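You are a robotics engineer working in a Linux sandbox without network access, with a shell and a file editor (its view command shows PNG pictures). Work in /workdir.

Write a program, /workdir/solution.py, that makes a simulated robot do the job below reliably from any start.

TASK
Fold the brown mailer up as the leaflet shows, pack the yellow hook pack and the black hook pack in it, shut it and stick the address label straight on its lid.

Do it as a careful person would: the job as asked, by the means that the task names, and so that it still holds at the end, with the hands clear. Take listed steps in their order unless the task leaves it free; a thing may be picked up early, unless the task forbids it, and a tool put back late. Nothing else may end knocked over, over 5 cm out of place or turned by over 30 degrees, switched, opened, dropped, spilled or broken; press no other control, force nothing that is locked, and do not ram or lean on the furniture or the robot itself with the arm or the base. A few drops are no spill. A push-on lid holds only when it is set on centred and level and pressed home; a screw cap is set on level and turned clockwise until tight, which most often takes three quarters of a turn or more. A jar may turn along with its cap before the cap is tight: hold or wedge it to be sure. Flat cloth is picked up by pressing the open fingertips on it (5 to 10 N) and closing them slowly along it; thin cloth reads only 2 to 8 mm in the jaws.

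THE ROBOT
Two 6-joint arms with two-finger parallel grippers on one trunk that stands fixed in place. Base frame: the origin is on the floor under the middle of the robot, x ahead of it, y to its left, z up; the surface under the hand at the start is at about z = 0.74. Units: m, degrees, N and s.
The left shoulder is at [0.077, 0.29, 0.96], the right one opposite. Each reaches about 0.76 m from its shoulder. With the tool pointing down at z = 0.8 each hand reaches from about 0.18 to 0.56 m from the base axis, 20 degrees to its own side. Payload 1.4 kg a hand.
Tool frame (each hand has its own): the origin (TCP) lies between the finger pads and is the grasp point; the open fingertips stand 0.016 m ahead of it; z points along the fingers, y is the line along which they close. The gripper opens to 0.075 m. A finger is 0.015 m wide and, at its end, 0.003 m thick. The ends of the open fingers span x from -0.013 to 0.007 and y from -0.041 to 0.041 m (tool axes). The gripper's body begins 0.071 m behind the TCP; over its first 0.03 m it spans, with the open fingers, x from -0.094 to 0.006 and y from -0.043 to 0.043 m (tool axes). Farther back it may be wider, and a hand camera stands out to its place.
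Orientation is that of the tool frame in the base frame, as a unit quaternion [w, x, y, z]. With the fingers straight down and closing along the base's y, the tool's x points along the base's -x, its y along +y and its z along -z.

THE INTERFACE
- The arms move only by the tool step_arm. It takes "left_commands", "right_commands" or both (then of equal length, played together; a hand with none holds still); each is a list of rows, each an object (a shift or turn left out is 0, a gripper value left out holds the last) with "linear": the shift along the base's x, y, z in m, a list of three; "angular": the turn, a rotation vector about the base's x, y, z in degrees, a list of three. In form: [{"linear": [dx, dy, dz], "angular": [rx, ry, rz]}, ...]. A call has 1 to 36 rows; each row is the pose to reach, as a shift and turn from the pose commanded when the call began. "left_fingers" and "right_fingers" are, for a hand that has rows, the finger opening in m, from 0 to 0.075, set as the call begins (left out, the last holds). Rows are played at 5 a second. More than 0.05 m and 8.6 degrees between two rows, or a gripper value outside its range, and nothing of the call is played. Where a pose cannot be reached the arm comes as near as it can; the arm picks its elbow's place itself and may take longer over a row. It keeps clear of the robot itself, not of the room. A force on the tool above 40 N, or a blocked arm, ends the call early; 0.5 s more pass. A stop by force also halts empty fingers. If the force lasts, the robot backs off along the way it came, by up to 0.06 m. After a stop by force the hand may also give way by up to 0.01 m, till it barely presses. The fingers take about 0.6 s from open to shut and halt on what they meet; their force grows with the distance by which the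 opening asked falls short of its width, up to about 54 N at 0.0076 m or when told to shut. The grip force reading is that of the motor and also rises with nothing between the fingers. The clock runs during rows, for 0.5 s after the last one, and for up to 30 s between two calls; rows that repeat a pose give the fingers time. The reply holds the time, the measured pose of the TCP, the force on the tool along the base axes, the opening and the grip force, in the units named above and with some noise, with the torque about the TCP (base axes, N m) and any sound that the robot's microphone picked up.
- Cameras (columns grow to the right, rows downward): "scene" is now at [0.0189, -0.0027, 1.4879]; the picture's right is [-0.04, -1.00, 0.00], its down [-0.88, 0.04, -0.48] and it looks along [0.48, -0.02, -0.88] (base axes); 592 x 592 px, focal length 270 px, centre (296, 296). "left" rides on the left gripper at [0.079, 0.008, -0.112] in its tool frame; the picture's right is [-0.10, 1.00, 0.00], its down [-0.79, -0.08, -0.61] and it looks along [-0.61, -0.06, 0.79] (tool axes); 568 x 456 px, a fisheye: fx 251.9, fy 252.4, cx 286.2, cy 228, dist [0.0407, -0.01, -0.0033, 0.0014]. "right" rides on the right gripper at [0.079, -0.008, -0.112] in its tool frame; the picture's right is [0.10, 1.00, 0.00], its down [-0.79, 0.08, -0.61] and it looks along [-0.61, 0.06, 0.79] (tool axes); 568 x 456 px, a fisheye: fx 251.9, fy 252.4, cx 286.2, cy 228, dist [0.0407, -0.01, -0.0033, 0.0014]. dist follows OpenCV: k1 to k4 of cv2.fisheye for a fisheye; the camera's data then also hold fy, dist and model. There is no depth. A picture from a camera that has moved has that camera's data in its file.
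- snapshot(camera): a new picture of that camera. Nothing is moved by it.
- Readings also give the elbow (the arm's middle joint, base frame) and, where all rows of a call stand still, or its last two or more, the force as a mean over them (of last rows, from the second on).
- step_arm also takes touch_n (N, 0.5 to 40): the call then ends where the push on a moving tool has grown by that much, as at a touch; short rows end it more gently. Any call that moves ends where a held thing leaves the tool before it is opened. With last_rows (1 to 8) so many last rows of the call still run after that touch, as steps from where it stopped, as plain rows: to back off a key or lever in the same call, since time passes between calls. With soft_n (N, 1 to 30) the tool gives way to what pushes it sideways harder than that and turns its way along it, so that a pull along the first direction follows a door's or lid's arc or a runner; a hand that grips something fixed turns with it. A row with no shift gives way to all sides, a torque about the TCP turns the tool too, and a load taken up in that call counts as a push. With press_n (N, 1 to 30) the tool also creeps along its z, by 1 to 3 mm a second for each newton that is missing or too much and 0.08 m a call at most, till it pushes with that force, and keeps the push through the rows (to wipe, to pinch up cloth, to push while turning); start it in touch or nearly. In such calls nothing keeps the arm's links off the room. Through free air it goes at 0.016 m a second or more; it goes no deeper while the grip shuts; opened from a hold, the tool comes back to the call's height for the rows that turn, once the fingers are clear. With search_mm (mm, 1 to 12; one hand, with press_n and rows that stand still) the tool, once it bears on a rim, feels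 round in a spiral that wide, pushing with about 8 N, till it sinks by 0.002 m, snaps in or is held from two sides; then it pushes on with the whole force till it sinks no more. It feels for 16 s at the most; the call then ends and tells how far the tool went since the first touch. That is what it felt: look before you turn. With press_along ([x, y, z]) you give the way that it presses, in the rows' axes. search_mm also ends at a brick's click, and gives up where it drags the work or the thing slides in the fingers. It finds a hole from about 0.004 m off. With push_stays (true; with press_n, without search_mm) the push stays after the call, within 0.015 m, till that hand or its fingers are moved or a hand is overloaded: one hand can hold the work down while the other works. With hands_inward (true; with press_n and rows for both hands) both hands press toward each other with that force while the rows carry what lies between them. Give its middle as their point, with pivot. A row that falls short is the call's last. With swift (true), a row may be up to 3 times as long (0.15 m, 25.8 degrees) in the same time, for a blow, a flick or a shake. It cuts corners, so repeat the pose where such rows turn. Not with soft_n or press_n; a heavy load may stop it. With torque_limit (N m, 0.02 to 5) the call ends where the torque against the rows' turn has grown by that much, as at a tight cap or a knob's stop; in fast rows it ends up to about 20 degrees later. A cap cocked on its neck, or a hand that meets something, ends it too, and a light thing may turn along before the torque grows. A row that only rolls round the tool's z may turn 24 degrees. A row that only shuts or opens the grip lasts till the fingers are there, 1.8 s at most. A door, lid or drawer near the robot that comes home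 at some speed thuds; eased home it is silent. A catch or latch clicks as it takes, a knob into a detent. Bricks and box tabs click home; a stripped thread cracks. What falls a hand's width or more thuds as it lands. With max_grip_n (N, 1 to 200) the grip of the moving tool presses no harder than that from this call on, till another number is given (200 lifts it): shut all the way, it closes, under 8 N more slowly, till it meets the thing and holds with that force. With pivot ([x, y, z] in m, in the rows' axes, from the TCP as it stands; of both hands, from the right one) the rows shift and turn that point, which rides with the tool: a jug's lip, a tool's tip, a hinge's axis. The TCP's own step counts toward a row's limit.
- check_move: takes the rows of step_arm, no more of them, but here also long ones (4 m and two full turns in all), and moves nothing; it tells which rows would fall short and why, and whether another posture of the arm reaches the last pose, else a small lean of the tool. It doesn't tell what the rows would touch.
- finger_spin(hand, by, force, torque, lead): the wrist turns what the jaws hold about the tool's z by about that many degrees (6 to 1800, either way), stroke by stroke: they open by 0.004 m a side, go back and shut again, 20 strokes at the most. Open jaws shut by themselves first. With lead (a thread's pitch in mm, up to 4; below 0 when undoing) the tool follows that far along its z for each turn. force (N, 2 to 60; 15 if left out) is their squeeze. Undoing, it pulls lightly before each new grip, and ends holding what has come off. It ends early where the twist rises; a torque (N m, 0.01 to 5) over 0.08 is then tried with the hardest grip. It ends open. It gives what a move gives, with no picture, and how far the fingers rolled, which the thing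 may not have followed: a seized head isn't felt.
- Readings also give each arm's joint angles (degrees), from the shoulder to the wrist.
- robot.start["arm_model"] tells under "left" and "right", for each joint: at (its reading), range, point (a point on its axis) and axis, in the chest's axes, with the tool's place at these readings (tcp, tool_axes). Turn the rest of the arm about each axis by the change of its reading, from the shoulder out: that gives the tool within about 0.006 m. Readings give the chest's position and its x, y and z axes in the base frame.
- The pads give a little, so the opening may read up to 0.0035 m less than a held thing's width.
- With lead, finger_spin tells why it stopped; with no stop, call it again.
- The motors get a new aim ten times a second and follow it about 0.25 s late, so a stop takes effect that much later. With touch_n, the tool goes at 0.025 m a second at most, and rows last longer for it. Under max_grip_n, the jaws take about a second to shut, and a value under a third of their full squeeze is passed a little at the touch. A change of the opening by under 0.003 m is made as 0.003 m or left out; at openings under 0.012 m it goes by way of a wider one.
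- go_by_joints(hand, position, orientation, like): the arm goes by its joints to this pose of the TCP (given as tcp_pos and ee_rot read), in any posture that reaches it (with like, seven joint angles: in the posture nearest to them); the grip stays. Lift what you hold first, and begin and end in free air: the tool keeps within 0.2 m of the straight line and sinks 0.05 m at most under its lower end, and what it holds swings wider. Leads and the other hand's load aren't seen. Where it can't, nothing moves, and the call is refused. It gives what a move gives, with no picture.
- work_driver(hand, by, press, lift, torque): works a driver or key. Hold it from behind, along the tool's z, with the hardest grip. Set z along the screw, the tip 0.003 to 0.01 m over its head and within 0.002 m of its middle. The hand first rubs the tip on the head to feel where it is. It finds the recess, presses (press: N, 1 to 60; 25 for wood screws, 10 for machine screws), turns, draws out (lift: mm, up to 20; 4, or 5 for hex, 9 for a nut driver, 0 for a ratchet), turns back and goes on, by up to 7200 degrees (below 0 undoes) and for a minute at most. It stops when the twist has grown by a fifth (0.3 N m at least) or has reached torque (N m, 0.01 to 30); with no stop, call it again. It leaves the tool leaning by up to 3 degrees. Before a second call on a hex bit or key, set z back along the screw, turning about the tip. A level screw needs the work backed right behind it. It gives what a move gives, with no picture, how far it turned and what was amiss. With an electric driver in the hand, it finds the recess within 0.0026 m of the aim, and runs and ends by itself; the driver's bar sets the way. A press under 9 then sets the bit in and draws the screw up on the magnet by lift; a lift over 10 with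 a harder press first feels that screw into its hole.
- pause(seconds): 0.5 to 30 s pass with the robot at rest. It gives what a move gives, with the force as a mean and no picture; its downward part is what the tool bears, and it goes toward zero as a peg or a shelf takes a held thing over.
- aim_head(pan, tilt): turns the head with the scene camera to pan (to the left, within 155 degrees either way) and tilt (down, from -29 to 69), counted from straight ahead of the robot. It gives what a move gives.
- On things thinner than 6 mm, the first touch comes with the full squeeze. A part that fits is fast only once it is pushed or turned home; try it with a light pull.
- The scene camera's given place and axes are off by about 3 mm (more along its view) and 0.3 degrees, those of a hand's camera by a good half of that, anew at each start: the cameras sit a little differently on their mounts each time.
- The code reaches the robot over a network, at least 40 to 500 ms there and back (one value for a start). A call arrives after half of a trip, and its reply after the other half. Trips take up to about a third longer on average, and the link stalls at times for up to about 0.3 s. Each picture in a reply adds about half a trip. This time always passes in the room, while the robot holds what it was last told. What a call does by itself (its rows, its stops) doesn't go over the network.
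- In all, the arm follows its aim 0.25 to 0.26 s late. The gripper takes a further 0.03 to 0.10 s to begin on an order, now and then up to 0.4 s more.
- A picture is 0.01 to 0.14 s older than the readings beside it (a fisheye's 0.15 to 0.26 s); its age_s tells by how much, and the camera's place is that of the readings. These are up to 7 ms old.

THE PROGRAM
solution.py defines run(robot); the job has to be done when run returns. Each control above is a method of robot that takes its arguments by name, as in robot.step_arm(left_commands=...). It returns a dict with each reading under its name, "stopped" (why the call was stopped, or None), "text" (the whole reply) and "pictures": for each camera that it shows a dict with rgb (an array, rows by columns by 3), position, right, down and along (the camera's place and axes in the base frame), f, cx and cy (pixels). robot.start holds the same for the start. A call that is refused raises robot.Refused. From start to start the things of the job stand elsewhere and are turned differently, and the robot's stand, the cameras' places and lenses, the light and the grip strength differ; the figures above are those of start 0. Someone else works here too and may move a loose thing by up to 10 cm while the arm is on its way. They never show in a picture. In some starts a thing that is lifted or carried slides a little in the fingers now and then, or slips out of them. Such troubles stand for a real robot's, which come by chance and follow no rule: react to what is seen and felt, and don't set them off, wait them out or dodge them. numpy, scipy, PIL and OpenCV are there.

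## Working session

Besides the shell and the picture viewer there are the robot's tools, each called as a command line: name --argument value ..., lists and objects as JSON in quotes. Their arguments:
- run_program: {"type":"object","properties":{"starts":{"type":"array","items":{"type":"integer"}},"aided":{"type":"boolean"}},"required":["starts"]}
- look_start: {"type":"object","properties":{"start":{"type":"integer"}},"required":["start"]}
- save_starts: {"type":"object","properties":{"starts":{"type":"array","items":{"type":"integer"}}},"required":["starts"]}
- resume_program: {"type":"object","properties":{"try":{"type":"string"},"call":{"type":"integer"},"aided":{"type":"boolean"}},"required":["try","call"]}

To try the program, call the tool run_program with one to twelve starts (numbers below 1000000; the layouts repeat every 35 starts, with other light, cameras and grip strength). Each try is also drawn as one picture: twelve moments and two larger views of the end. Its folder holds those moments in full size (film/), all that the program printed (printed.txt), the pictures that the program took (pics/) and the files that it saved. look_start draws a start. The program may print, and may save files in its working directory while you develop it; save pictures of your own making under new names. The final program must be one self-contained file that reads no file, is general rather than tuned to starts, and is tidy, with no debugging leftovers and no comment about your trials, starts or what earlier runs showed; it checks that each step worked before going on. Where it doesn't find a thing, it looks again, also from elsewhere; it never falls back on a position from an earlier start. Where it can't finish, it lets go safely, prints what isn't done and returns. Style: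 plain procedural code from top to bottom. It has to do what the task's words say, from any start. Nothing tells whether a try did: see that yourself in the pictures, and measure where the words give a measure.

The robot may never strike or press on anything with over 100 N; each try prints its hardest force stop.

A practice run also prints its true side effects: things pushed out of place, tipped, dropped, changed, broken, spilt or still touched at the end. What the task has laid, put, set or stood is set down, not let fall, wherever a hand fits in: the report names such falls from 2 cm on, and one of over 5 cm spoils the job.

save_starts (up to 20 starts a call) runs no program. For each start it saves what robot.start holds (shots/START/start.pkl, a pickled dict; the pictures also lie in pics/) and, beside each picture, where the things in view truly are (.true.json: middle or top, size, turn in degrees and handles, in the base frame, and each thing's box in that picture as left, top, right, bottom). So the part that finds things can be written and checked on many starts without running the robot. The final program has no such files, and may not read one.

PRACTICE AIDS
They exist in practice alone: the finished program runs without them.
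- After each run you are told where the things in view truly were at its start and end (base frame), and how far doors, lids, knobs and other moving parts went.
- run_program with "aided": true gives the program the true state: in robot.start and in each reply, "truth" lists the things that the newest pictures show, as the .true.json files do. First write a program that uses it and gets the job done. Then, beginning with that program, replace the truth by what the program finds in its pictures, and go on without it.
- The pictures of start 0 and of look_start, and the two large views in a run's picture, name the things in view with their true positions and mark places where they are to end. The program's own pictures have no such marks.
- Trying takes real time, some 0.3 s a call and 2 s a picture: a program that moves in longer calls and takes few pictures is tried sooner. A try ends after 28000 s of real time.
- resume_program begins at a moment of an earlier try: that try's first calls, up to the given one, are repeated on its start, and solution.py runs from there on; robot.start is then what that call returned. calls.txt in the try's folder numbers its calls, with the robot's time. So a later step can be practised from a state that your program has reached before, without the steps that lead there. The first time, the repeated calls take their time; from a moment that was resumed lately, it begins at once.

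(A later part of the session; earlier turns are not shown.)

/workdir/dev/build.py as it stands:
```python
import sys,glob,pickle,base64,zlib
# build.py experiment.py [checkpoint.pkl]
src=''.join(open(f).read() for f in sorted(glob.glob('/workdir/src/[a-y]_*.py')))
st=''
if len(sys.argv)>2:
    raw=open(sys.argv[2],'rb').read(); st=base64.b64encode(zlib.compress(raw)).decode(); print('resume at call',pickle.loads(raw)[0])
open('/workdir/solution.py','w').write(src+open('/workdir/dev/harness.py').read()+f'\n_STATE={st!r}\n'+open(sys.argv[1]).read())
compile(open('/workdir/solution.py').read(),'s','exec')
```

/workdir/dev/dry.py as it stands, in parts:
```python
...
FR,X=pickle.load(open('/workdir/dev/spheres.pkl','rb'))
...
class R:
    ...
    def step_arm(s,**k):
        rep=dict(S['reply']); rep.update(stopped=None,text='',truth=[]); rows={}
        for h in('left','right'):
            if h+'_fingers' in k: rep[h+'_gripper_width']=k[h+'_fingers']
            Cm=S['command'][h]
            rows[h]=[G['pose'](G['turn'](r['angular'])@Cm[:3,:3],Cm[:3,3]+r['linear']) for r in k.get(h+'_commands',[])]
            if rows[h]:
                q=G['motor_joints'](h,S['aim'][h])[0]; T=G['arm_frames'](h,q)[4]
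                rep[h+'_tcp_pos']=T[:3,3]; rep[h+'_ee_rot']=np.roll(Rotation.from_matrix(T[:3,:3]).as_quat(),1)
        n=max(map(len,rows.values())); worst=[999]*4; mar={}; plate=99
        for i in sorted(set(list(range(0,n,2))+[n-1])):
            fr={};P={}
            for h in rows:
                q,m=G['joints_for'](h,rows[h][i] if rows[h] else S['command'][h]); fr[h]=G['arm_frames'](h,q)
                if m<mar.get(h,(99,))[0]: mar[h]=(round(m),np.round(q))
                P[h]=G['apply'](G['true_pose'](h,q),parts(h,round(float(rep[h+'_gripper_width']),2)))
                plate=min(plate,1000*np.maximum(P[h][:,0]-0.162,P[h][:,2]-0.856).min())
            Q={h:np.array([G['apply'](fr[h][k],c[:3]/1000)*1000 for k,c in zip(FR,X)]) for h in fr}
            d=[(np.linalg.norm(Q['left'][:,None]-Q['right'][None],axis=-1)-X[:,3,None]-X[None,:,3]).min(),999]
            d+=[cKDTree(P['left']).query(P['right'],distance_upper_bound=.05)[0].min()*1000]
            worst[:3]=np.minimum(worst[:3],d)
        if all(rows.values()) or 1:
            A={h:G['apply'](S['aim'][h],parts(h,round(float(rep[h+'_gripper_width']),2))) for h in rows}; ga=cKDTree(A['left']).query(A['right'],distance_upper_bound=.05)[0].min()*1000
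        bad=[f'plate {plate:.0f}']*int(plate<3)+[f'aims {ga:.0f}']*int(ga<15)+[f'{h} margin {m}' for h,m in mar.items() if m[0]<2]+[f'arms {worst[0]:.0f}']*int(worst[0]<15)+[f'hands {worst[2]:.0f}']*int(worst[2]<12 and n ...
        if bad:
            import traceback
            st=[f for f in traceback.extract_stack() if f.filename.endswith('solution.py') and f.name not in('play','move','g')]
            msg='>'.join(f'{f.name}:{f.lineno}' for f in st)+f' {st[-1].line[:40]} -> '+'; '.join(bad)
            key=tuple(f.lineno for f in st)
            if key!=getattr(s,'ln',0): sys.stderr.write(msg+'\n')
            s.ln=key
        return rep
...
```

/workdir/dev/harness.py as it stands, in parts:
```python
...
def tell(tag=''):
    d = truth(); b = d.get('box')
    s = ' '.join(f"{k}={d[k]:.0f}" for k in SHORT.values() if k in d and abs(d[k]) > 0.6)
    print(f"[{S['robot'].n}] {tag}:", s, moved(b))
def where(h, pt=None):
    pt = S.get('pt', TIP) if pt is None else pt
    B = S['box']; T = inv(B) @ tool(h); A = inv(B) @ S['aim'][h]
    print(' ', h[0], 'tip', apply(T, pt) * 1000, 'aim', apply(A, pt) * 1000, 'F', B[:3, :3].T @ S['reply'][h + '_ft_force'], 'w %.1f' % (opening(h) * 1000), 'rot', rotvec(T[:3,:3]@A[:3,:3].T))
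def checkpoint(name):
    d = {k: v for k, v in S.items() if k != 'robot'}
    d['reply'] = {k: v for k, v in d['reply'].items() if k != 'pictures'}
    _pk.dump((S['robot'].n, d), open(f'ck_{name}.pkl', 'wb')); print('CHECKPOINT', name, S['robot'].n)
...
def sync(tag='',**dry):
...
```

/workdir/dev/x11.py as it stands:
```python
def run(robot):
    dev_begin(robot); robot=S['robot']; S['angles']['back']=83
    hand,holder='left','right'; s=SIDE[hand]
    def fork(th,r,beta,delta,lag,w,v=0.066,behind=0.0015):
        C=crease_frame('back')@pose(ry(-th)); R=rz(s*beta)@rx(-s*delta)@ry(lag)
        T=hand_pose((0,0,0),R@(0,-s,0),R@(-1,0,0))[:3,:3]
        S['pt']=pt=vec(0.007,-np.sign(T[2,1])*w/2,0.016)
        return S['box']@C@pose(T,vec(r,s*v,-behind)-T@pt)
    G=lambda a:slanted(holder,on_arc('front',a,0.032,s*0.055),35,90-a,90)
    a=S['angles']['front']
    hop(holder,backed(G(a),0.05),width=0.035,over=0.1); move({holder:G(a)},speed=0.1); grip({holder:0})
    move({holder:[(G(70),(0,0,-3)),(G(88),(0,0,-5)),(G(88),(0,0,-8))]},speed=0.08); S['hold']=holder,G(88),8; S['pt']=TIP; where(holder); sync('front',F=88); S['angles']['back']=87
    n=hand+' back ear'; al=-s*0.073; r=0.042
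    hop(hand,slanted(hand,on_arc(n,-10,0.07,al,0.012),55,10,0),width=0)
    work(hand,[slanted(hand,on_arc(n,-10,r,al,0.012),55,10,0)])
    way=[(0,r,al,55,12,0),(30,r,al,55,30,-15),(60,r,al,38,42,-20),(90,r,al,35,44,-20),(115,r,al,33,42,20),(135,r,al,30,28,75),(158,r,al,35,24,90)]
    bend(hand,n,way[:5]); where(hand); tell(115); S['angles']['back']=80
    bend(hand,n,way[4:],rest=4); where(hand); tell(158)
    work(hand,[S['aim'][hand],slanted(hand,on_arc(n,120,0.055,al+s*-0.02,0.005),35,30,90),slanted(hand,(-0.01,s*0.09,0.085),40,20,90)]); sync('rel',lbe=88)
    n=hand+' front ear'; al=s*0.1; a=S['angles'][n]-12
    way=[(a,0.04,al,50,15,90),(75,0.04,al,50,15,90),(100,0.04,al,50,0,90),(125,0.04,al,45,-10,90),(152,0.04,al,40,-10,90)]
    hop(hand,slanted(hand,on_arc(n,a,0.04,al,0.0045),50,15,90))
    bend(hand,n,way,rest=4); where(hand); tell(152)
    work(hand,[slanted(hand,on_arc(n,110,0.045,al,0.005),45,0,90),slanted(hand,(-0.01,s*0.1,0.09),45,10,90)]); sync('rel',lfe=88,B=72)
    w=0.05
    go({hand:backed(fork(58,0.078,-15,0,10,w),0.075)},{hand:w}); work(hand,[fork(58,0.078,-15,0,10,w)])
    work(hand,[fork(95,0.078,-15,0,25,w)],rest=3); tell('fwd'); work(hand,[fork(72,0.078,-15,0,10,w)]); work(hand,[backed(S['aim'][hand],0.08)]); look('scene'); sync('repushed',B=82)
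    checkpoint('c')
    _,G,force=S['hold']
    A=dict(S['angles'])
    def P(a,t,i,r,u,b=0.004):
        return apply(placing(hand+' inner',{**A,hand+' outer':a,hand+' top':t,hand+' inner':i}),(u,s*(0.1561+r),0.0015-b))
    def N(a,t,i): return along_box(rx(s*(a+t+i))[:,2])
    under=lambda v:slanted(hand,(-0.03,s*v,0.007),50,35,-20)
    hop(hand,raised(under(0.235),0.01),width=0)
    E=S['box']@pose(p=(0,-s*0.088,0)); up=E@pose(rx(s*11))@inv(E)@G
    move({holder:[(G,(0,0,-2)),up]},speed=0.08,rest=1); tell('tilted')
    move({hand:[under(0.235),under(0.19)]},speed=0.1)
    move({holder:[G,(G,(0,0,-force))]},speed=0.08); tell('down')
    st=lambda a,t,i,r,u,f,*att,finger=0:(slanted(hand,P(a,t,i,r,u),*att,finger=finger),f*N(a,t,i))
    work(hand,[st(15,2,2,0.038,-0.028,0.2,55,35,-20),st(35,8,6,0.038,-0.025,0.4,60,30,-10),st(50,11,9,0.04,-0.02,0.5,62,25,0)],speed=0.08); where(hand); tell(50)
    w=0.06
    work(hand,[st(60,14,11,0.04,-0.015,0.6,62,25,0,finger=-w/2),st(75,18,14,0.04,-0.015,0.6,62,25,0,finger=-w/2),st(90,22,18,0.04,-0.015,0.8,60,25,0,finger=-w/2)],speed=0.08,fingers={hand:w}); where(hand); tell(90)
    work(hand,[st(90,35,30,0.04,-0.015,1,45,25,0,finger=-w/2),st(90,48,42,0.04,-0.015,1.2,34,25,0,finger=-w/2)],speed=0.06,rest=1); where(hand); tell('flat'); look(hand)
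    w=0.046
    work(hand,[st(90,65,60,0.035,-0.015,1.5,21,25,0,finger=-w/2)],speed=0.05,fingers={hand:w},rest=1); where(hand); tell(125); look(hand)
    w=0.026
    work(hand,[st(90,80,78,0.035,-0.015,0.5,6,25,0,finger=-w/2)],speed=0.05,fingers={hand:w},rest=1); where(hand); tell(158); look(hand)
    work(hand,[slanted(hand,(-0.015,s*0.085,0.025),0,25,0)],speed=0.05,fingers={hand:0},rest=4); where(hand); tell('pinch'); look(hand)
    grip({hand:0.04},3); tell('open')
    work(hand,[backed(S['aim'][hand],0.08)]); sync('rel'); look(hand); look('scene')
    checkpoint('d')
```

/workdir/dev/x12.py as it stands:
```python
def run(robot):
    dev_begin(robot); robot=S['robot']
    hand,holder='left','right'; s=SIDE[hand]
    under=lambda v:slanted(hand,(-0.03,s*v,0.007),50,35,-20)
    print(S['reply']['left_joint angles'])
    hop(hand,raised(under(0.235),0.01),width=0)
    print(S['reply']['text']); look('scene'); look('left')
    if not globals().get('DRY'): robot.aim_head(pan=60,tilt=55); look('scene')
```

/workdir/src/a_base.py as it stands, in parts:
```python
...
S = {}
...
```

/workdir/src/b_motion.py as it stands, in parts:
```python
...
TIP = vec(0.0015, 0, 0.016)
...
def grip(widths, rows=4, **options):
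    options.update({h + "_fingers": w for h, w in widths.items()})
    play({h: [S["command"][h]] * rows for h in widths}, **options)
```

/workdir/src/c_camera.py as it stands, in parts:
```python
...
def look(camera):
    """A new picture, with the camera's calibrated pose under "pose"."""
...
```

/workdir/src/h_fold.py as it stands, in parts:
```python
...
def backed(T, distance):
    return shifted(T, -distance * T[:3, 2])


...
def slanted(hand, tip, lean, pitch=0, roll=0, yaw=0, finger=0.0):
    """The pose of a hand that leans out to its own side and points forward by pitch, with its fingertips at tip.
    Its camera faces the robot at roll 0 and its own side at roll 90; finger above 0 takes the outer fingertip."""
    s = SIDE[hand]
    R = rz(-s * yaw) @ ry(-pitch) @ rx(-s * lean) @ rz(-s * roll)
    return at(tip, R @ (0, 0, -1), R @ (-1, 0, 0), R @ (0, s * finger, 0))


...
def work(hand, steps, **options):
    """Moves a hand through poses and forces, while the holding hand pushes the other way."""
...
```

```bash
cd /workdir && python3 - <<'EOF'
import cv2,glob,numpy as np
fs=sorted(glob.glob('runs/046_start0/pics/*scene.png'))[-2:]; print(fs)
a=cv2.imread(fs[0])[150:480,0:330]; b=cv2.imread(fs[1])[130:530,100:500]
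cv2.imwrite('dev/m.png',np.hstack([cv2.resize(a,(600,600),interpolation=cv2.INTER_CUBIC),cv2.resize(b,(600,600),interpolation=cv2.INTER_CUBIC)]))
EOF
```

```text
['runs/046_start0/pics/149_scene.png', 'runs/046_start0/pics/152_scene.png']
```

View /workdir/dev/m.png

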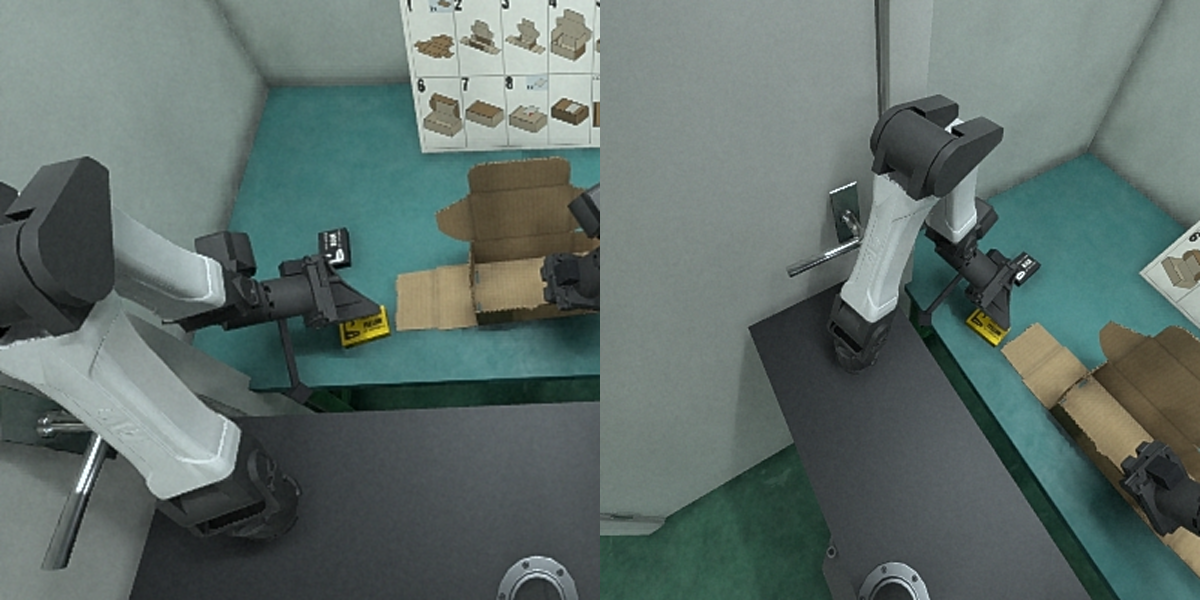

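```bash
cd /workdir && cat dev/plans.py dev/lib.py | head -40; python3 - <<'EOF'
import cv2,glob,numpy as np
ims=[]
for k in range(35):
    f=glob.glob(f'shots/{k}/pics/*scene.png')[0]; im=cv2.imread(f)[90:530,20:572]; im=cv2.resize(im,(276,220),interpolation=cv2.INTER_AREA)
    cv2.putText(im,str(k),(3,18),0,0.6,(0,0,255),2); ims.append(im)
ims.append(0*ims[0])
cv2.imwrite('dev/m.png',np.vstack([np.hstack(ims[i:i+6]) for i in range(0,36,6)]))
EOF
```

```text
exec(open('/workdir/dev/lib.py').read())
import sys
ims=[]
for k in [int(a) for a in sys.argv[1:]]:
    st=pickle.load(open(f'/workdir/shots/{k}/start.pkl','rb')); p=dict(st['pictures']['scene']); p['pose']=camera_pose(p); p['smooth']=p['rgb'].astype(np.float32)
    xs=np.arange(0.95,0.0,-0.004); ys=np.arange(0.75,-0.55,-0.004)
    im=plan_view(p,pose(p=(0,0,TABLE)),xs,ys)[...,::-1].clip(0,255).astype(np.uint8).copy()
    for x in(0.2,0.4,0.6,0.8): cv2.line(im,(0,int((0.95-x)/0.004)),(12,int((0.95-x)/0.004)),(0,0,255))
    cv2.drawMarker(im,(int(0.75/0.004),int(0.55/0.004)),(0,0,255),0,10)
    cv2.putText(im,str(k),(15,18),0,0.6,(0,0,255),2); ims.append(im)
n=5
while len(ims)%n: ims.append(ims[0]*0)
cv2.imwrite('/workdir/dev/m.png',np.vstack([np.hstack(ims[i:i+n]) for i in range(0,len(ims),n)]))
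import sys,glob,pickle,time
exec(''.join(open(f).read() for f in sorted(glob.glob('/workdir/src/[a-y]_*.py'))))
np.set_printoptions(precision=1, suppress=True, linewidth=200)
def prep(p):
    p['smooth']=p['rgb'].astype(np.float32); return p
def gridded(p,frame,xs,ys,gam=0.55):
    im=(255*(np.clip(plan_view(prep(p),frame,xs,ys),0,255)/255)**gam).astype(np.uint8).copy()
    for t in range(-300,300,10):
        for ax,a in ((0,xs),(1,ys)):
            i=int(np.argmin(abs(a-t/1000)))
            if 0<i<len(a)-1:
                o=im.copy(); cv2.line(o,(0,i) if ax==0 else (i,0),(im.shape[1],i) if ax==0 else (i,im.shape[0]),(255,255,0) if t else (255,0,0),1); im=cv2.addWeighted(o,.35,im,.65,0)
                if t%20==0: cv2.putText(im,str(t),(0,i) if ax==0 else (i,12),0,0.4,(255,0,0),1)
    return im
```

View /workdir/dev/m.png

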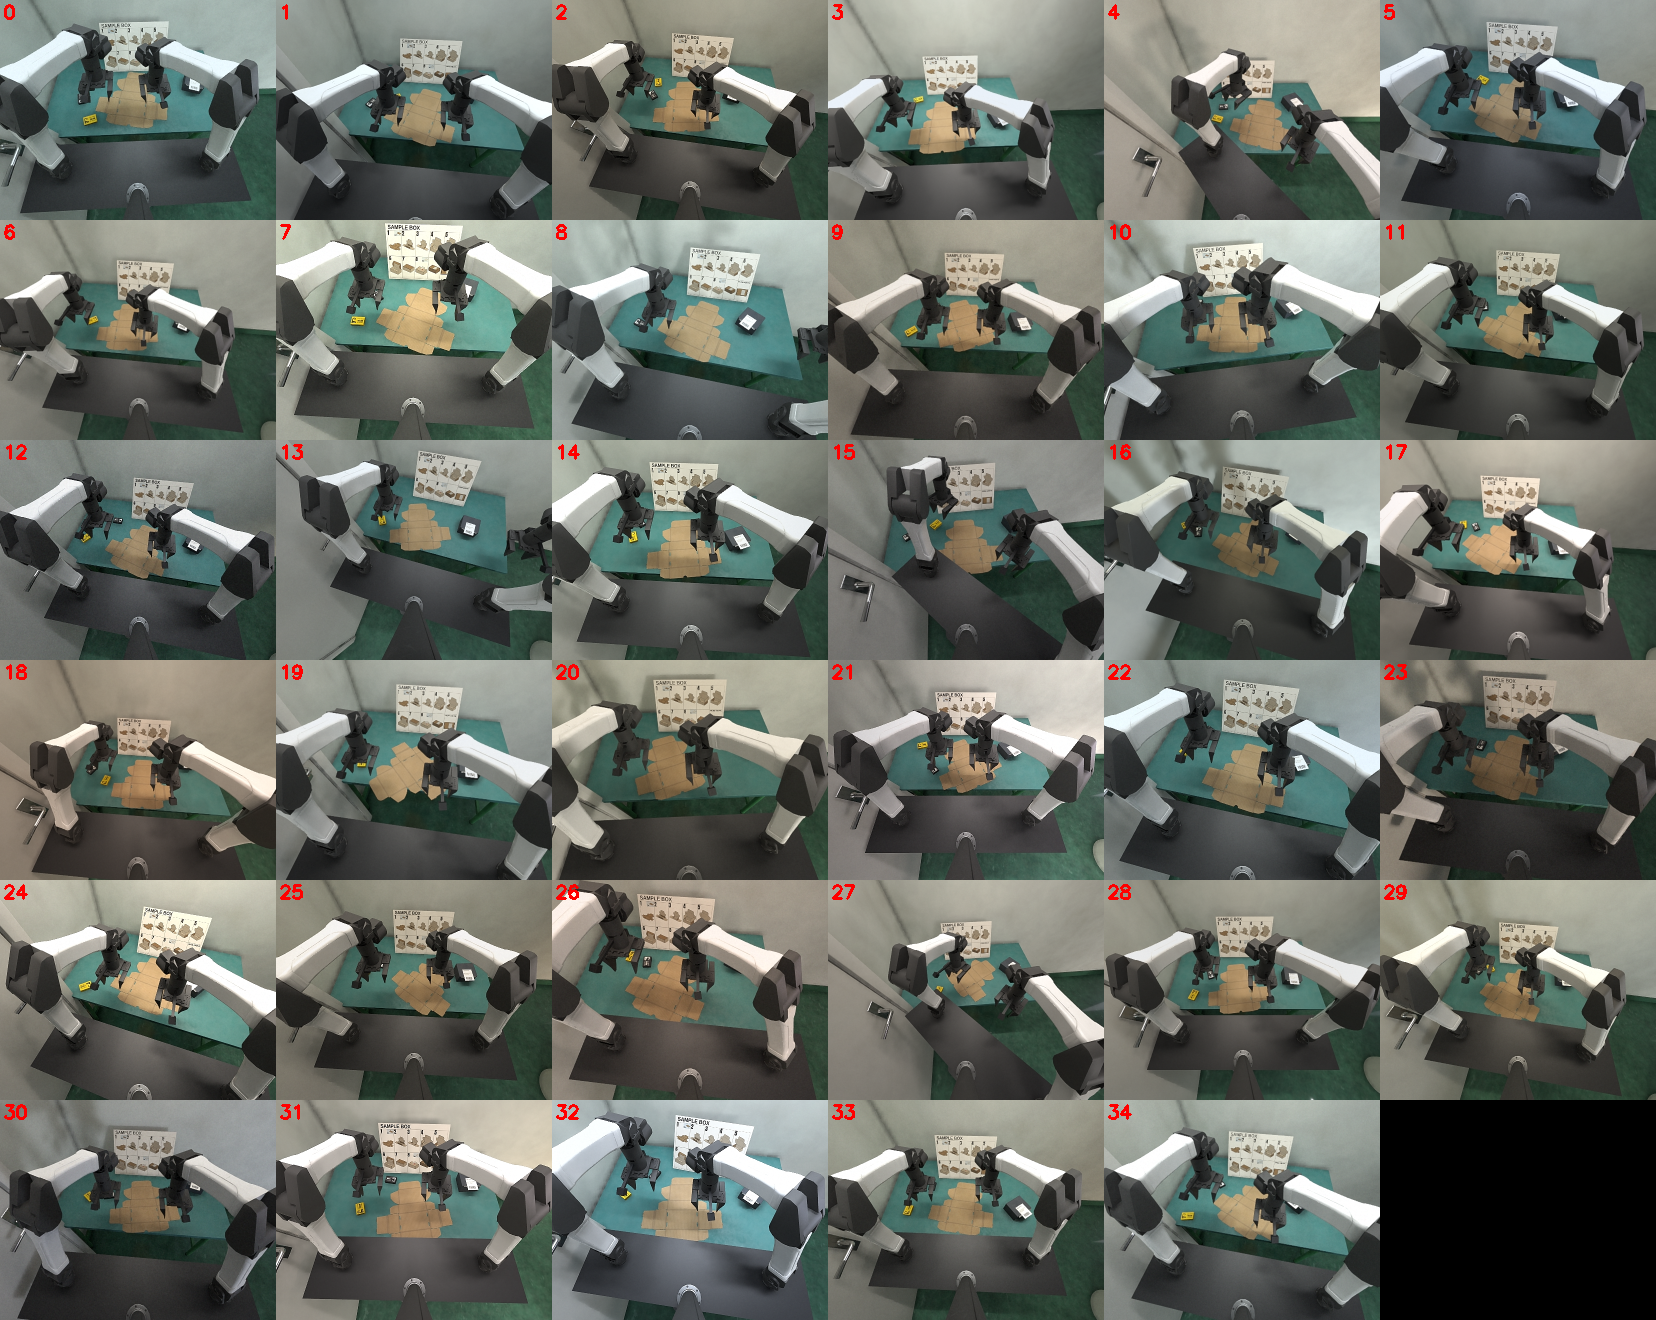

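```bash
cd /workdir && python3 - <<'EOF'
s=open('dev/dry.py').read()
s=s.replace("mar={}; plate=99","mar={}; plate=99; ymax=0")
s=s.replace("            d=[(np.linalg","            ymax=max(ymax,(Q['left'][:,1]+X[:,3]).max())\n            d=[(np.linalg")
s=s.replace("bad=[f'plate","bad=[f'door {ymax:.0f}']*int(ymax>408)+[f'plate")
open('dev/dry.py','w').write(s)
x=open('dev/x11.py').read()
head=x[:x.index("    def fork")].replace("; S['angles']['back']=83","")
tail=x[x.index("    _,G,force"):]
tail=tail.replace("0.007),50,35,-20)","0.007),35,35,0)").replace("0.2,55,35,-20)","0.2,42,35,0)").replace("0.4,60,30,-10)","0.4,55,30,0)")
open('dev/x12.py','w').write(head+tail)
EOF
python3 dev/build.py dev/x12.py runs/045_start0/ck_c.pkl && python3 dev/dry.py
```

```text
resume at call 116
dry ok
```

resume_program --try "045_start0" --call 116 --aided true

```text
start 0: the program ran to its end; ended at 274 s after 18 calls; force stops 0; side effects: sample box front is still touched; picture: runs/047_start0/film.png
truly, at the start (base frame, m): brown mailer middle [0.391, 0.018, 0.741], turned -100.0 degrees; hook pack middle [0.32, 0.259, 0.749], turned -74.0 degrees; brown mailer inside top [0.395, 0.017, 0.743], turned -100.0 degrees; hook pack middle [0.467, 0.33, 0.749], turned 12.0 degrees; address label middle [0.5, -0.372, 0.815], turned -109.0 degrees; brown mailer right front ear middle [0.287, -0.075, 0.741], turned to -0.0 degrees (shut 90.0, open 0.0); brown mailer right outer wall middle [0.37, -0.099, 0.741], turned to -0.0 degrees (shut 90.0, open 0.0); brown mailer right wall top middle [0.364, -0.133, 0.741], turned to 0.0 degrees (shut 90.0, open 0.0); brown mailer right inner wall middle [0.358, -0.165, 0.741], turned to 0.0 degrees (shut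 90.0, open 0.0); brown mailer front wall middle [0.306, 0.033, 0.741], turned to 0.0 degrees (shut 90.0, open 0.0); brown mailer right back ear middle [0.456, -0.106, 0.741], turned to 0.0 degrees (shut 90.0, open 0.0); brown mailer left front ear middle [0.327, 0.141, 0.741], turned to -0.0 degrees (shut 90.0, open 0.0); brown mailer back wall middle [0.477, 0.002, 0.741], turned to -0.0 degrees (shut 90.0, open 0.0); brown mailer left outer wall middle [0.413, 0.135, 0.741], turned to -0.0 degrees (shut 90.0, open 0.0); brown mailer left wall top middle [0.419, 0.168, 0.741], turned to 0.0 degrees (shut 90.0, open 0.0); brown mailer left inner wall middle [0.425, 0.201, 0.741], turned to 0.0 degrees (shut 90.0, open 0.0)
truly, at the end (base frame, m): brown mailer middle [0.381, -0.008, 0.741], turned -86.0 degrees; hook pack middle [0.321, 0.259, 0.749], turned -74.0 degrees; brown mailer inside top [0.385, -0.008, 0.743], turned -86.0 degrees; hook pack middle [0.467, 0.33, 0.749], turned 12.0 degrees; address label middle [0.5, -0.372, 0.815], turned -109.0 degrees; brown mailer right front ear middle [0.339, -0.119, 0.771], turned to 21.1 degrees (shut 90.0, open 0.0); brown mailer front wall middle [0.323, -0.012, 0.772], turned to 87.4 degrees (shut 90.0, open 0.0); brown mailer left inner wall middle [0.374, 0.095, 0.815], turned to 45.0 degrees (shut 90.0, open 0.0); brown mailer left front ear middle [0.342, 0.077, 0.772], turned to 84.5 degrees (shut 90.0, open 0.0); brown mailer right outer wall middle [0.389, -0.127, 0.742], turned to 0.6 degrees (shut 90.0, open 0.0); brown mailer left wall top middle [0.373, 0.118, 0.792], turned to 44.4 degrees (shut 90.0, open 0.0); brown mailer left outer wall middle [0.374, 0.1, 0.765], turned to 50.9 degrees (shut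 90.0, open 0.0); brown mailer right wall top middle [0.391, -0.16, 0.742], turned to 1.1 degrees (shut 90.0, open 0.0); brown mailer left back ear middle [0.411, 0.082, 0.774], turned to 84.1 degrees (shut 90.0, open 0.0); brown mailer right back ear middle [0.449, -0.113, 0.77], turned to -1.1 degrees (shut 90.0, open 0.0); brown mailer left lid wing middle [0.44, 0.095, 0.858], turned to 11.7 degrees (shut 90.0, open 0.0)
truly, parts that move: brown mailer right front ear turns from 90 (shut) to 0 (open) degrees: -0 at the start, -0 to 21.1 on the way, 21.1 at the end; brown mailer right outer wall turns from 90 (shut) to 0 (open) degrees: -0 at the start, -0 to 2.6 on the way, 0.6 at the end; brown mailer right wall top turns from 90 (shut) to 0 (open) degrees: 0 at the start, 0 to 4.7 on the way, 1.1 at the end; brown mailer right inner wall turns from 90 (shut) to 0 (open) degrees: 0 at the start, 0 to 1.2 on the way, 1.2 at the end; brown mailer front wall turns from 90 (shut) to 0 (open) degrees: 0 at the start, 0 to 87.5 on the way, 87.4 at the end; brown mailer right back ear turns from 90 (shut) to 0 (open) degrees: 0 at the start, -1.1 to 0 on the way, -1.1 at the end; brown mailer left front ear turns from 90 (shut) to 0 (open) degrees: -0 at the start, -0 to 90.1 on the way, 84.5 at the end; brown mailer back wall turns from 90 (shut) to 0 (open) degrees: -0 at the start, -0 to 83.5 on the way, 83.4 at the end
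[118] tilted: F=86 B=83 lfe=84 rfe=21 rbe=-1 ro=3 rt=5 ri=1 | box [0.379, -0.006, 0.76] 4.0 t8
[120] down: F=88 B=82 lfe=84 rfe=21 lbe=84 rbe=-1 lo=10 lt=9 li=8 ro=1 rt=1 | box [0.381, -0.008, 0.741] 4.0 t0
  l tip [-20.5 149.9  86.8] aim [-20.  148.2  90.5] F [ 0.1  1.9 -2.2] w 0.0 rot [0.4 0.6 0.4]
[121] 50: F=87 lfe=84 rfe=21 lbe=84 rbe=-1 lo=48 lt=9 li=8 ro=1 rt=1 lw=12 
  l tip [-17.1  65.9  98.9] aim [-15.   63.  102.1] F [-3.3  4.9  4.2] w 60.0 rot [0.2 0.8 0.4]
[122] 90: F=87 lfe=90 rfe=21 lbe=90 rbe=-1 lo=90 lt=17 li=13 ro=1 rt=1 lw=12 
  l tip [-15.9  44.2  72.1] aim [-15.   43.1  71.2] F [0.9 1.4 1.4] w 60.0 rot [-0.1  0.3  0.4]
[123] flat: F=87 B=82 lfe=90 rfe=21 lbe=90 lo=90 lt=63 li=22 ro=1 rt=1 lw=12 
  l tip [-13.9  48.9  51.4] aim [-15.   51.1  48.7] F [-1.7  1.4  4.6] w 46.1 rot [-1.1 -0.1 -0. ]
[125] 125: F=87 B=82 lfe=90 rfe=21 lbe=90 lo=90 lt=71 li=48 ro=1 rt=1 lw=12 
  l tip [-10.2  61.9  37.5] aim [-15.   64.7  32.8] F [-0.8  3.7  3.9] w 26.4 rot [-0.9 -1.3  0.3]
[127] 158: F=87 B=83 lfe=89 rfe=21 lbe=89 lo=89 lt=84 li=65 ro=1 rt=1 lw=12 
  l tip [-9.6 79.6 33.7] aim [-15.  85.  25.] F [-2.1  5.4  9.2] w 15.4 rot [-1.6 -0.9  0.1]
[129] pinch: F=87 B=84 lfe=90 rfe=21 lbe=90 lo=90 lt=80 li=87 ro=1 rt=1 lw=12 
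[131] open: F=87 B=83 lfe=89 rfe=21 lbe=89 lo=88 lt=76 li=76 ro=1 rt=1 lw=12 
[132] rel: F=87 lfe=84 rfe=21 lbe=84 rbe=-1 lo=51 lt=44 li=45 rt=1 lw=12 
CHECKPOINT d 134
```

```bash
cd /workdir && python3 dev/show.py 047 hand -5:
```

```text
5
```

View /workdir/dev/m.png

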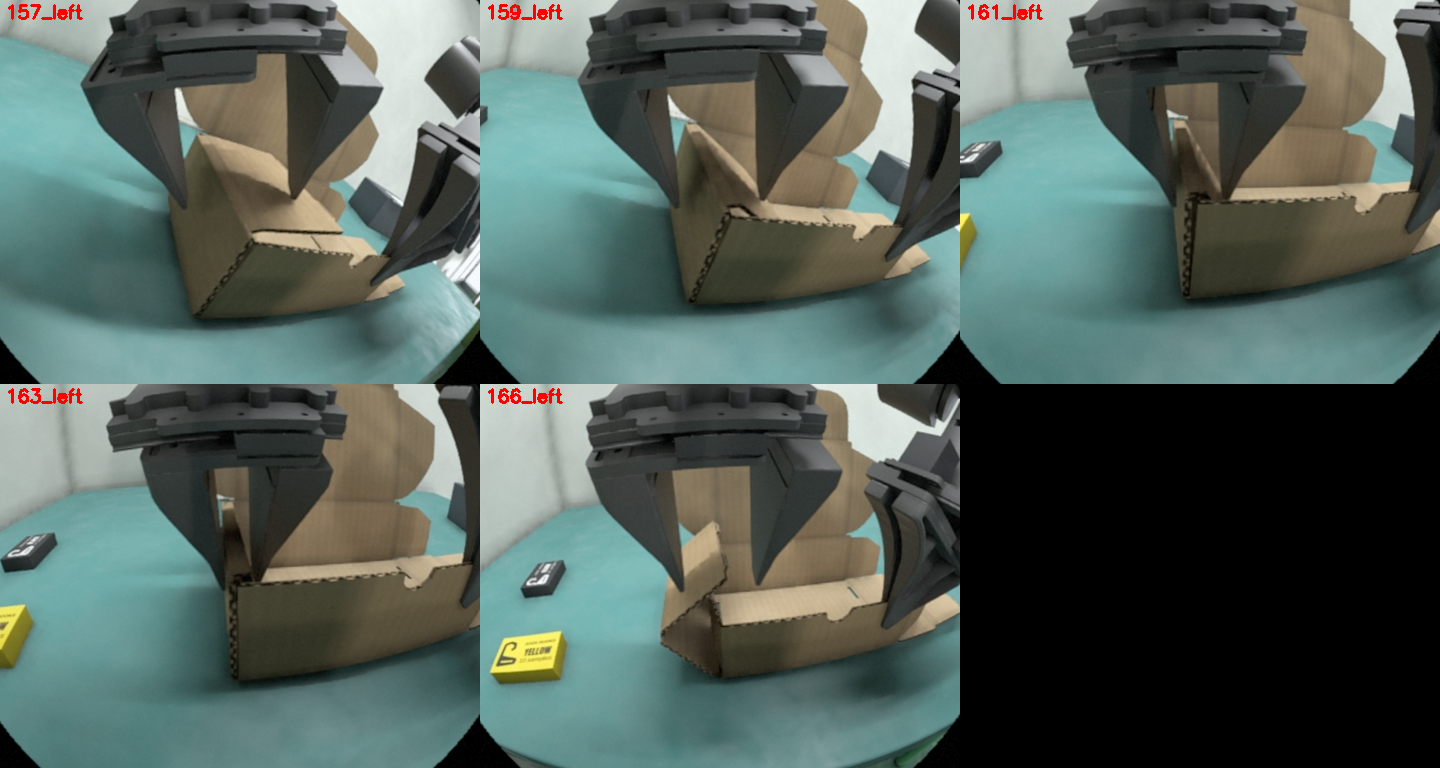

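```bash
cd /workdir && python3 - <<'EOF'
x=open('dev/x12.py').read()
x=x.replace("; look(hand)\n    w=0.046","\n    w=0.046").replace("tell(125); look(hand)","tell(125)").replace("tell(158); look(hand)","tell(158)")
i=x.index("    work(hand,[slanted(hand,(-0.015,s*0.085,0.025)")
x=x[:i]+'''    S['pt']=TIP
    for z,u,pitch in ((0.025,-0.015,25),(0.012,-0.005,20),(0.008,0.012,20)):
        work(hand,[slanted(hand,(u,s*0.079,z),0,pitch,0)],speed=0.05,fingers={hand:0.028},rest=1); where(hand); tell('at')
        work(hand,[slanted(hand,(u,s*0.085,z),0,pitch,0)],speed=0.05,fingers={hand:0},rest=6); where(hand); tell('pinch'); print(S['reply'][hand+'_grasp_force']); look(hand)
        grip({hand:0.028},3); tell('open')
    work(hand,[backed(S['aim'][hand],0.08)],fingers={hand:0.04}); sync('rel'); look(hand); look('scene')
    checkpoint('d')
'''
open('dev/x12.py','w').write(x)
EOF
python3 dev/build.py dev/x12.py runs/045_start0/ck_c.pkl && python3 dev/dry.py
```

```text
resume at call 116
dry ok
```

resume_program --try "045_start0" --call 116 --aided true

```text
start 0: the program ran to its end; ended at 286 s after 24 calls; force stops 0; side effects: sample box front is still touched; picture: runs/048_start0/film.png
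truly, at the start (base frame, m): brown mailer middle [0.391, 0.018, 0.741], turned -100.0 degrees; hook pack middle [0.32, 0.259, 0.749], turned -74.0 degrees; brown mailer inside top [0.395, 0.017, 0.743], turned -100.0 degrees; hook pack middle [0.467, 0.33, 0.749], turned 12.0 degrees; address label middle [0.5, -0.372, 0.815], turned -109.0 degrees; brown mailer right front ear middle [0.287, -0.075, 0.741], turned to -0.0 degrees (shut 90.0, open 0.0); brown mailer right outer wall middle [0.37, -0.099, 0.741], turned to -0.0 degrees (shut 90.0, open 0.0); brown mailer right wall top middle [0.364, -0.133, 0.741], turned to 0.0 degrees (shut 90.0, open 0.0); brown mailer right inner wall middle [0.358, -0.165, 0.741], turned to 0.0 degrees (shut 90.0, open 0.0); brown mailer front wall middle [0.306, 0.033, 0.741], turned to 0.0 degrees (shut 90.0, open 0.0); brown mailer right back ear middle [0.456, -0.106, 0.741], turned to 0.0 degrees (shut 90.0, open 0.0); brown mailer left front ear middle [0.327, 0.141, 0.741], turned to -0.0 degrees (shut 90.0, open 0.0); brown mailer back wall middle [0.477, 0.002, 0.741], turned to -0.0 degrees (shut 90.0, open 0.0); brown mailer left outer wall middle [0.413, 0.135, 0.741], turned to -0.0 degrees (shut 90.0, open 0.0); brown mailer left wall top middle [0.419, 0.168, 0.741], turned to 0.0 degrees (shut 90.0, open 0.0); brown mailer left inner wall middle [0.425, 0.201, 0.741], turned to 0.0 degrees (shut 90.0, open 0.0)
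truly, at the end (base frame, m): brown mailer middle [0.381, -0.007, 0.741], turned -86.0 degrees; hook pack middle [0.321, 0.256, 0.749], turned -74.0 degrees; brown mailer inside top [0.385, -0.007, 0.743], turned -86.0 degrees; hook pack middle [0.467, 0.33, 0.749], turned 12.0 degrees; address label middle [0.5, -0.372, 0.815], turned -109.0 degrees; brown mailer left inner wall middle [0.374, 0.091, 0.807], turned to 65.9 degrees (shut 90.0, open 0.0); brown mailer right front ear middle [0.339, -0.118, 0.771], turned to 21.1 degrees (shut 90.0, open 0.0); brown mailer front wall middle [0.323, -0.011, 0.772], turned to 87.2 degrees (shut 90.0, open 0.0); brown mailer left front ear middle [0.342, 0.078, 0.772], turned to 84.4 degrees (shut 90.0, open 0.0); brown mailer left wall top middle [0.372, 0.119, 0.793], turned to 41.4 degrees (shut 90.0, open 0.0); brown mailer left outer wall middle [0.373, 0.1, 0.766], turned to 51.5 degrees (shut 90.0, open 0.0); brown mailer left back ear middle [0.411, 0.083, 0.774], turned to 84.1 degrees (shut 90.0, open 0.0); brown mailer right outer wall middle [0.389, -0.126, 0.742], turned to 0.6 degrees (shut 90.0, open 0.0); brown mailer left lid wing middle [0.447, 0.097, 0.857], turned to 8.9 degrees (shut 90.0, open 0.0); brown mailer right wall top middle [0.391, -0.159, 0.742], turned to 1.2 degrees (shut 90.0, open 0.0); brown mailer right back ear middle [0.45, -0.112, 0.77], turned to -1.1 degrees (shut 90.0, open 0.0)
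truly, parts that move: brown mailer right front ear turns from 90 (shut) to 0 (open) degrees: -0 at the start, -0 to 21.1 on the way, 21.1 at the end; brown mailer right outer wall turns from 90 (shut) to 0 (open) degrees: -0 at the start, -0 to 2.6 on the way, 0.6 at the end; brown mailer right wall top turns from 90 (shut) to 0 (open) degrees: 0 at the start, 0 to 4.7 on the way, 1.2 at the end; brown mailer right inner wall turns from 90 (shut) to 0 (open) degrees: 0 at the start, 0 to 1.2 on the way, 1.2 at the end; brown mailer front wall turns from 90 (shut) to 0 (open) degrees: 0 at the start, 0 to 87.7 on the way, 87.2 at the end; brown mailer right back ear turns from 90 (shut) to 0 (open) degrees: 0 at the start, -1.1 to 0 on the way, -1.1 at the end; brown mailer left front ear turns from 90 (shut) to 0 (open) degrees: -0 at the start, -0 to 90.1 on the way, 84.4 at the end; brown mailer back wall turns from 90 (shut) to 0 (open) degrees: -0 at the start, -0 to 83.2 on the way, 81.3 at the end
[118] tilted: F=86 B=83 lfe=84 rfe=21 rbe=-1 ro=3 rt=5 ri=1 | box [0.379, -0.006, 0.761] 4.0 t8
[120] down: F=88 B=82 lfe=84 rfe=21 lbe=84 rbe=-1 lo=10 lt=9 li=8 rt=1 | box [0.38, -0.008, 0.741] 4.0 t0
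  l tip [-20.7 150.1  86.6] aim [-20.  148.2  90.5] F [-0.7  0.5 -0.8] w 0.0 rot [0.4 0.6 0.5]
[121] 50: F=88 lfe=84 rfe=21 lbe=84 rbe=-1 lo=47 lt=9 li=8 rt=1 lw=12 
  l tip [-16.1  65.7  99.6] aim [-15.   63.  102.1] F [-1.3  5.   2.1] w 60.0 rot [0.3 0.6 0.5]
[122] 90: F=88 lfe=90 rfe=21 lbe=90 rbe=-1 lo=90 lt=16 li=12 rt=1 lw=12 
  l tip [-15.1  44.7  72.8] aim [-15.   43.1  71.2] F [0.3 2.4 1.5] w 60.0 rot [-0.2  0.3  0.4]
[123] flat: F=88 B=82 lfe=90 rfe=21 lbe=90 lo=90 lt=63 li=20 rt=1 lw=12 
  l tip [-12.8  48.5  51.6] aim [-15.   51.1  48.7] F [-1.1  1.5  4.1] w 46.1 rot [-0.9 -0.1  0.1]
[124] 125: F=88 B=82 lfe=90 rfe=21 lbe=90 lo=90 lt=70 li=49 rt=1 lw=12 
  l tip [-9.2 61.2 38.1] aim [-15.   64.7  32.8] F [-0.9  2.9  3.5] w 26.4 rot [-0.9 -1.5  0.2]
[125] 158: F=88 B=83 lfe=90 rfe=21 lbe=90 lo=90 lt=74 li=75 rt=1 lw=12 
  l tip [-8.5 74.7 29.9] aim [-15.  79.  25.] F [-0.8  2.7  3.1] w 26.4 rot [-0.8 -1.4 -0. ]
[126] at: F=88 B=83 lfe=90 rfe=21 lbe=90 lo=90 lt=77 li=78 rt=1 lw=12 
  l tip [-7.7 83.6 30.2] aim [-15.  85.  25.] F [-0.2 -0.9  1.4] w 8.4 rot [-0.4 -1.6  0.3]
[127] pinch: F=87 B=83 lfe=90 rfe=21 lbe=90 lo=90 lt=73 li=108 rt=1 lw=12 
54.0
[129] open: F=87 B=83 lfe=89 rfe=21 lbe=89 lo=89 lt=64 li=97 rt=1 lw=12 
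  l tip [-5.6 76.8 11.6] aim [-5. 79. 12.] F [-3.5  1.7  2.4] w 27.5 rot [-0.7 -0.1 -0.1]
[130] at: F=87 B=83 lfe=89 rfe=21 lbe=89 lo=89 lt=66 li=96 rt=1 lw=12 
  l tip [-4.3 85.5 11.5] aim [-5. 85. 12.] F [ 0.5 -0.8 -0.8] w 8.4 rot [ 0.1 -0.2 -0. ]
[131] pinch: F=87 B=83 lfe=90 rfe=21 lbe=90 lo=90 lt=71 li=109 rt=1 lw=12 | box [0.381, -0.007, 0.741] 4.0 t0
53.4
[133] open: F=87 B=83 lfe=89 rfe=21 lbe=89 lo=89 lt=67 li=101 rt=1 lw=12 
  l tip [ 8.3 78.   7.3] aim [12. 79.  8.] F [-4.1  1.7  1.3] w 27.8 rot [-0.1  0.6 -0.2]
[134] at: F=87 B=81 lfe=89 rfe=21 lbe=89 lo=89 lt=64 li=99 rt=1 lw=6 
  l tip [ 9.3 85.6  7.6] aim [12. 85.  8.] F [ 2.3 -4.4 -1.2] w 8.4 rot [0.3 0.6 0.2]
[135] pinch: F=87 B=82 lfe=90 rfe=21 lbe=90 lo=90 lt=65 li=115 rt=1 lw=5 | box [0.381, -0.007, 0.742] 4.0 t0
53.9
[137] open: F=87 B=81 lfe=90 rfe=21 lbe=89 lo=89 lt=61 li=107 rt=1 lw=4 | box [0.381, -0.007, 0.741] 4.0 t0
[138] rel: F=87 lfe=84 rfe=21 lbe=84 rbe=-1 lo=52 lt=41 li=66 rt=1 lw=9 
CHECKPOINT d 140
```

```bash
cd /workdir && python3 - <<'EOF'
x=open('dev/x12.py').read()
i=x.index("    S['pt']=TIP\n    for z")
x=x[:i]+'''    S['pt']=TIP
    T=lambda z,v=0.085:slanted(hand,(-0.012,s*v,z),0,22,0)
    work(hand,[T(0.03,0.079)],speed=0.05,fingers={hand:0.026},rest=1); tell('at')
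    work(hand,[T(0.03)],speed=0.05,fingers={hand:0},rest=8,max_grip_n=10); where(hand); tell('pinch'); print(S['reply'][hand+'_grasp_force'])
    for z,f in ((0.028,6),(0.024,12),(0.018,20)):
        work(hand,[(T(z),(0,0,-f))],speed=0.02,rest=3); where(hand); tell(f'down {f}')
    look(hand)
    work(hand,[(T(0.018),(0,0,-20))],fingers={hand:0},rest=6,max_grip_n=200); where(hand); tell('hard')
    work(hand,[T(0.018)],rest=1); grip({hand:0.028},3); tell('open')
    work(hand,[backed(S['aim'][hand],0.08)],fingers={hand:0.04}); sync('rel'); look(hand); look('scene')
    checkpoint('d')
'''
open('dev/x12.py','w').write(x)
EOF
python3 dev/build.py dev/x12.py runs/045_start0/ck_c.pkl && python3 dev/dry.py
```

```text
resume at call 116
dry ok
```

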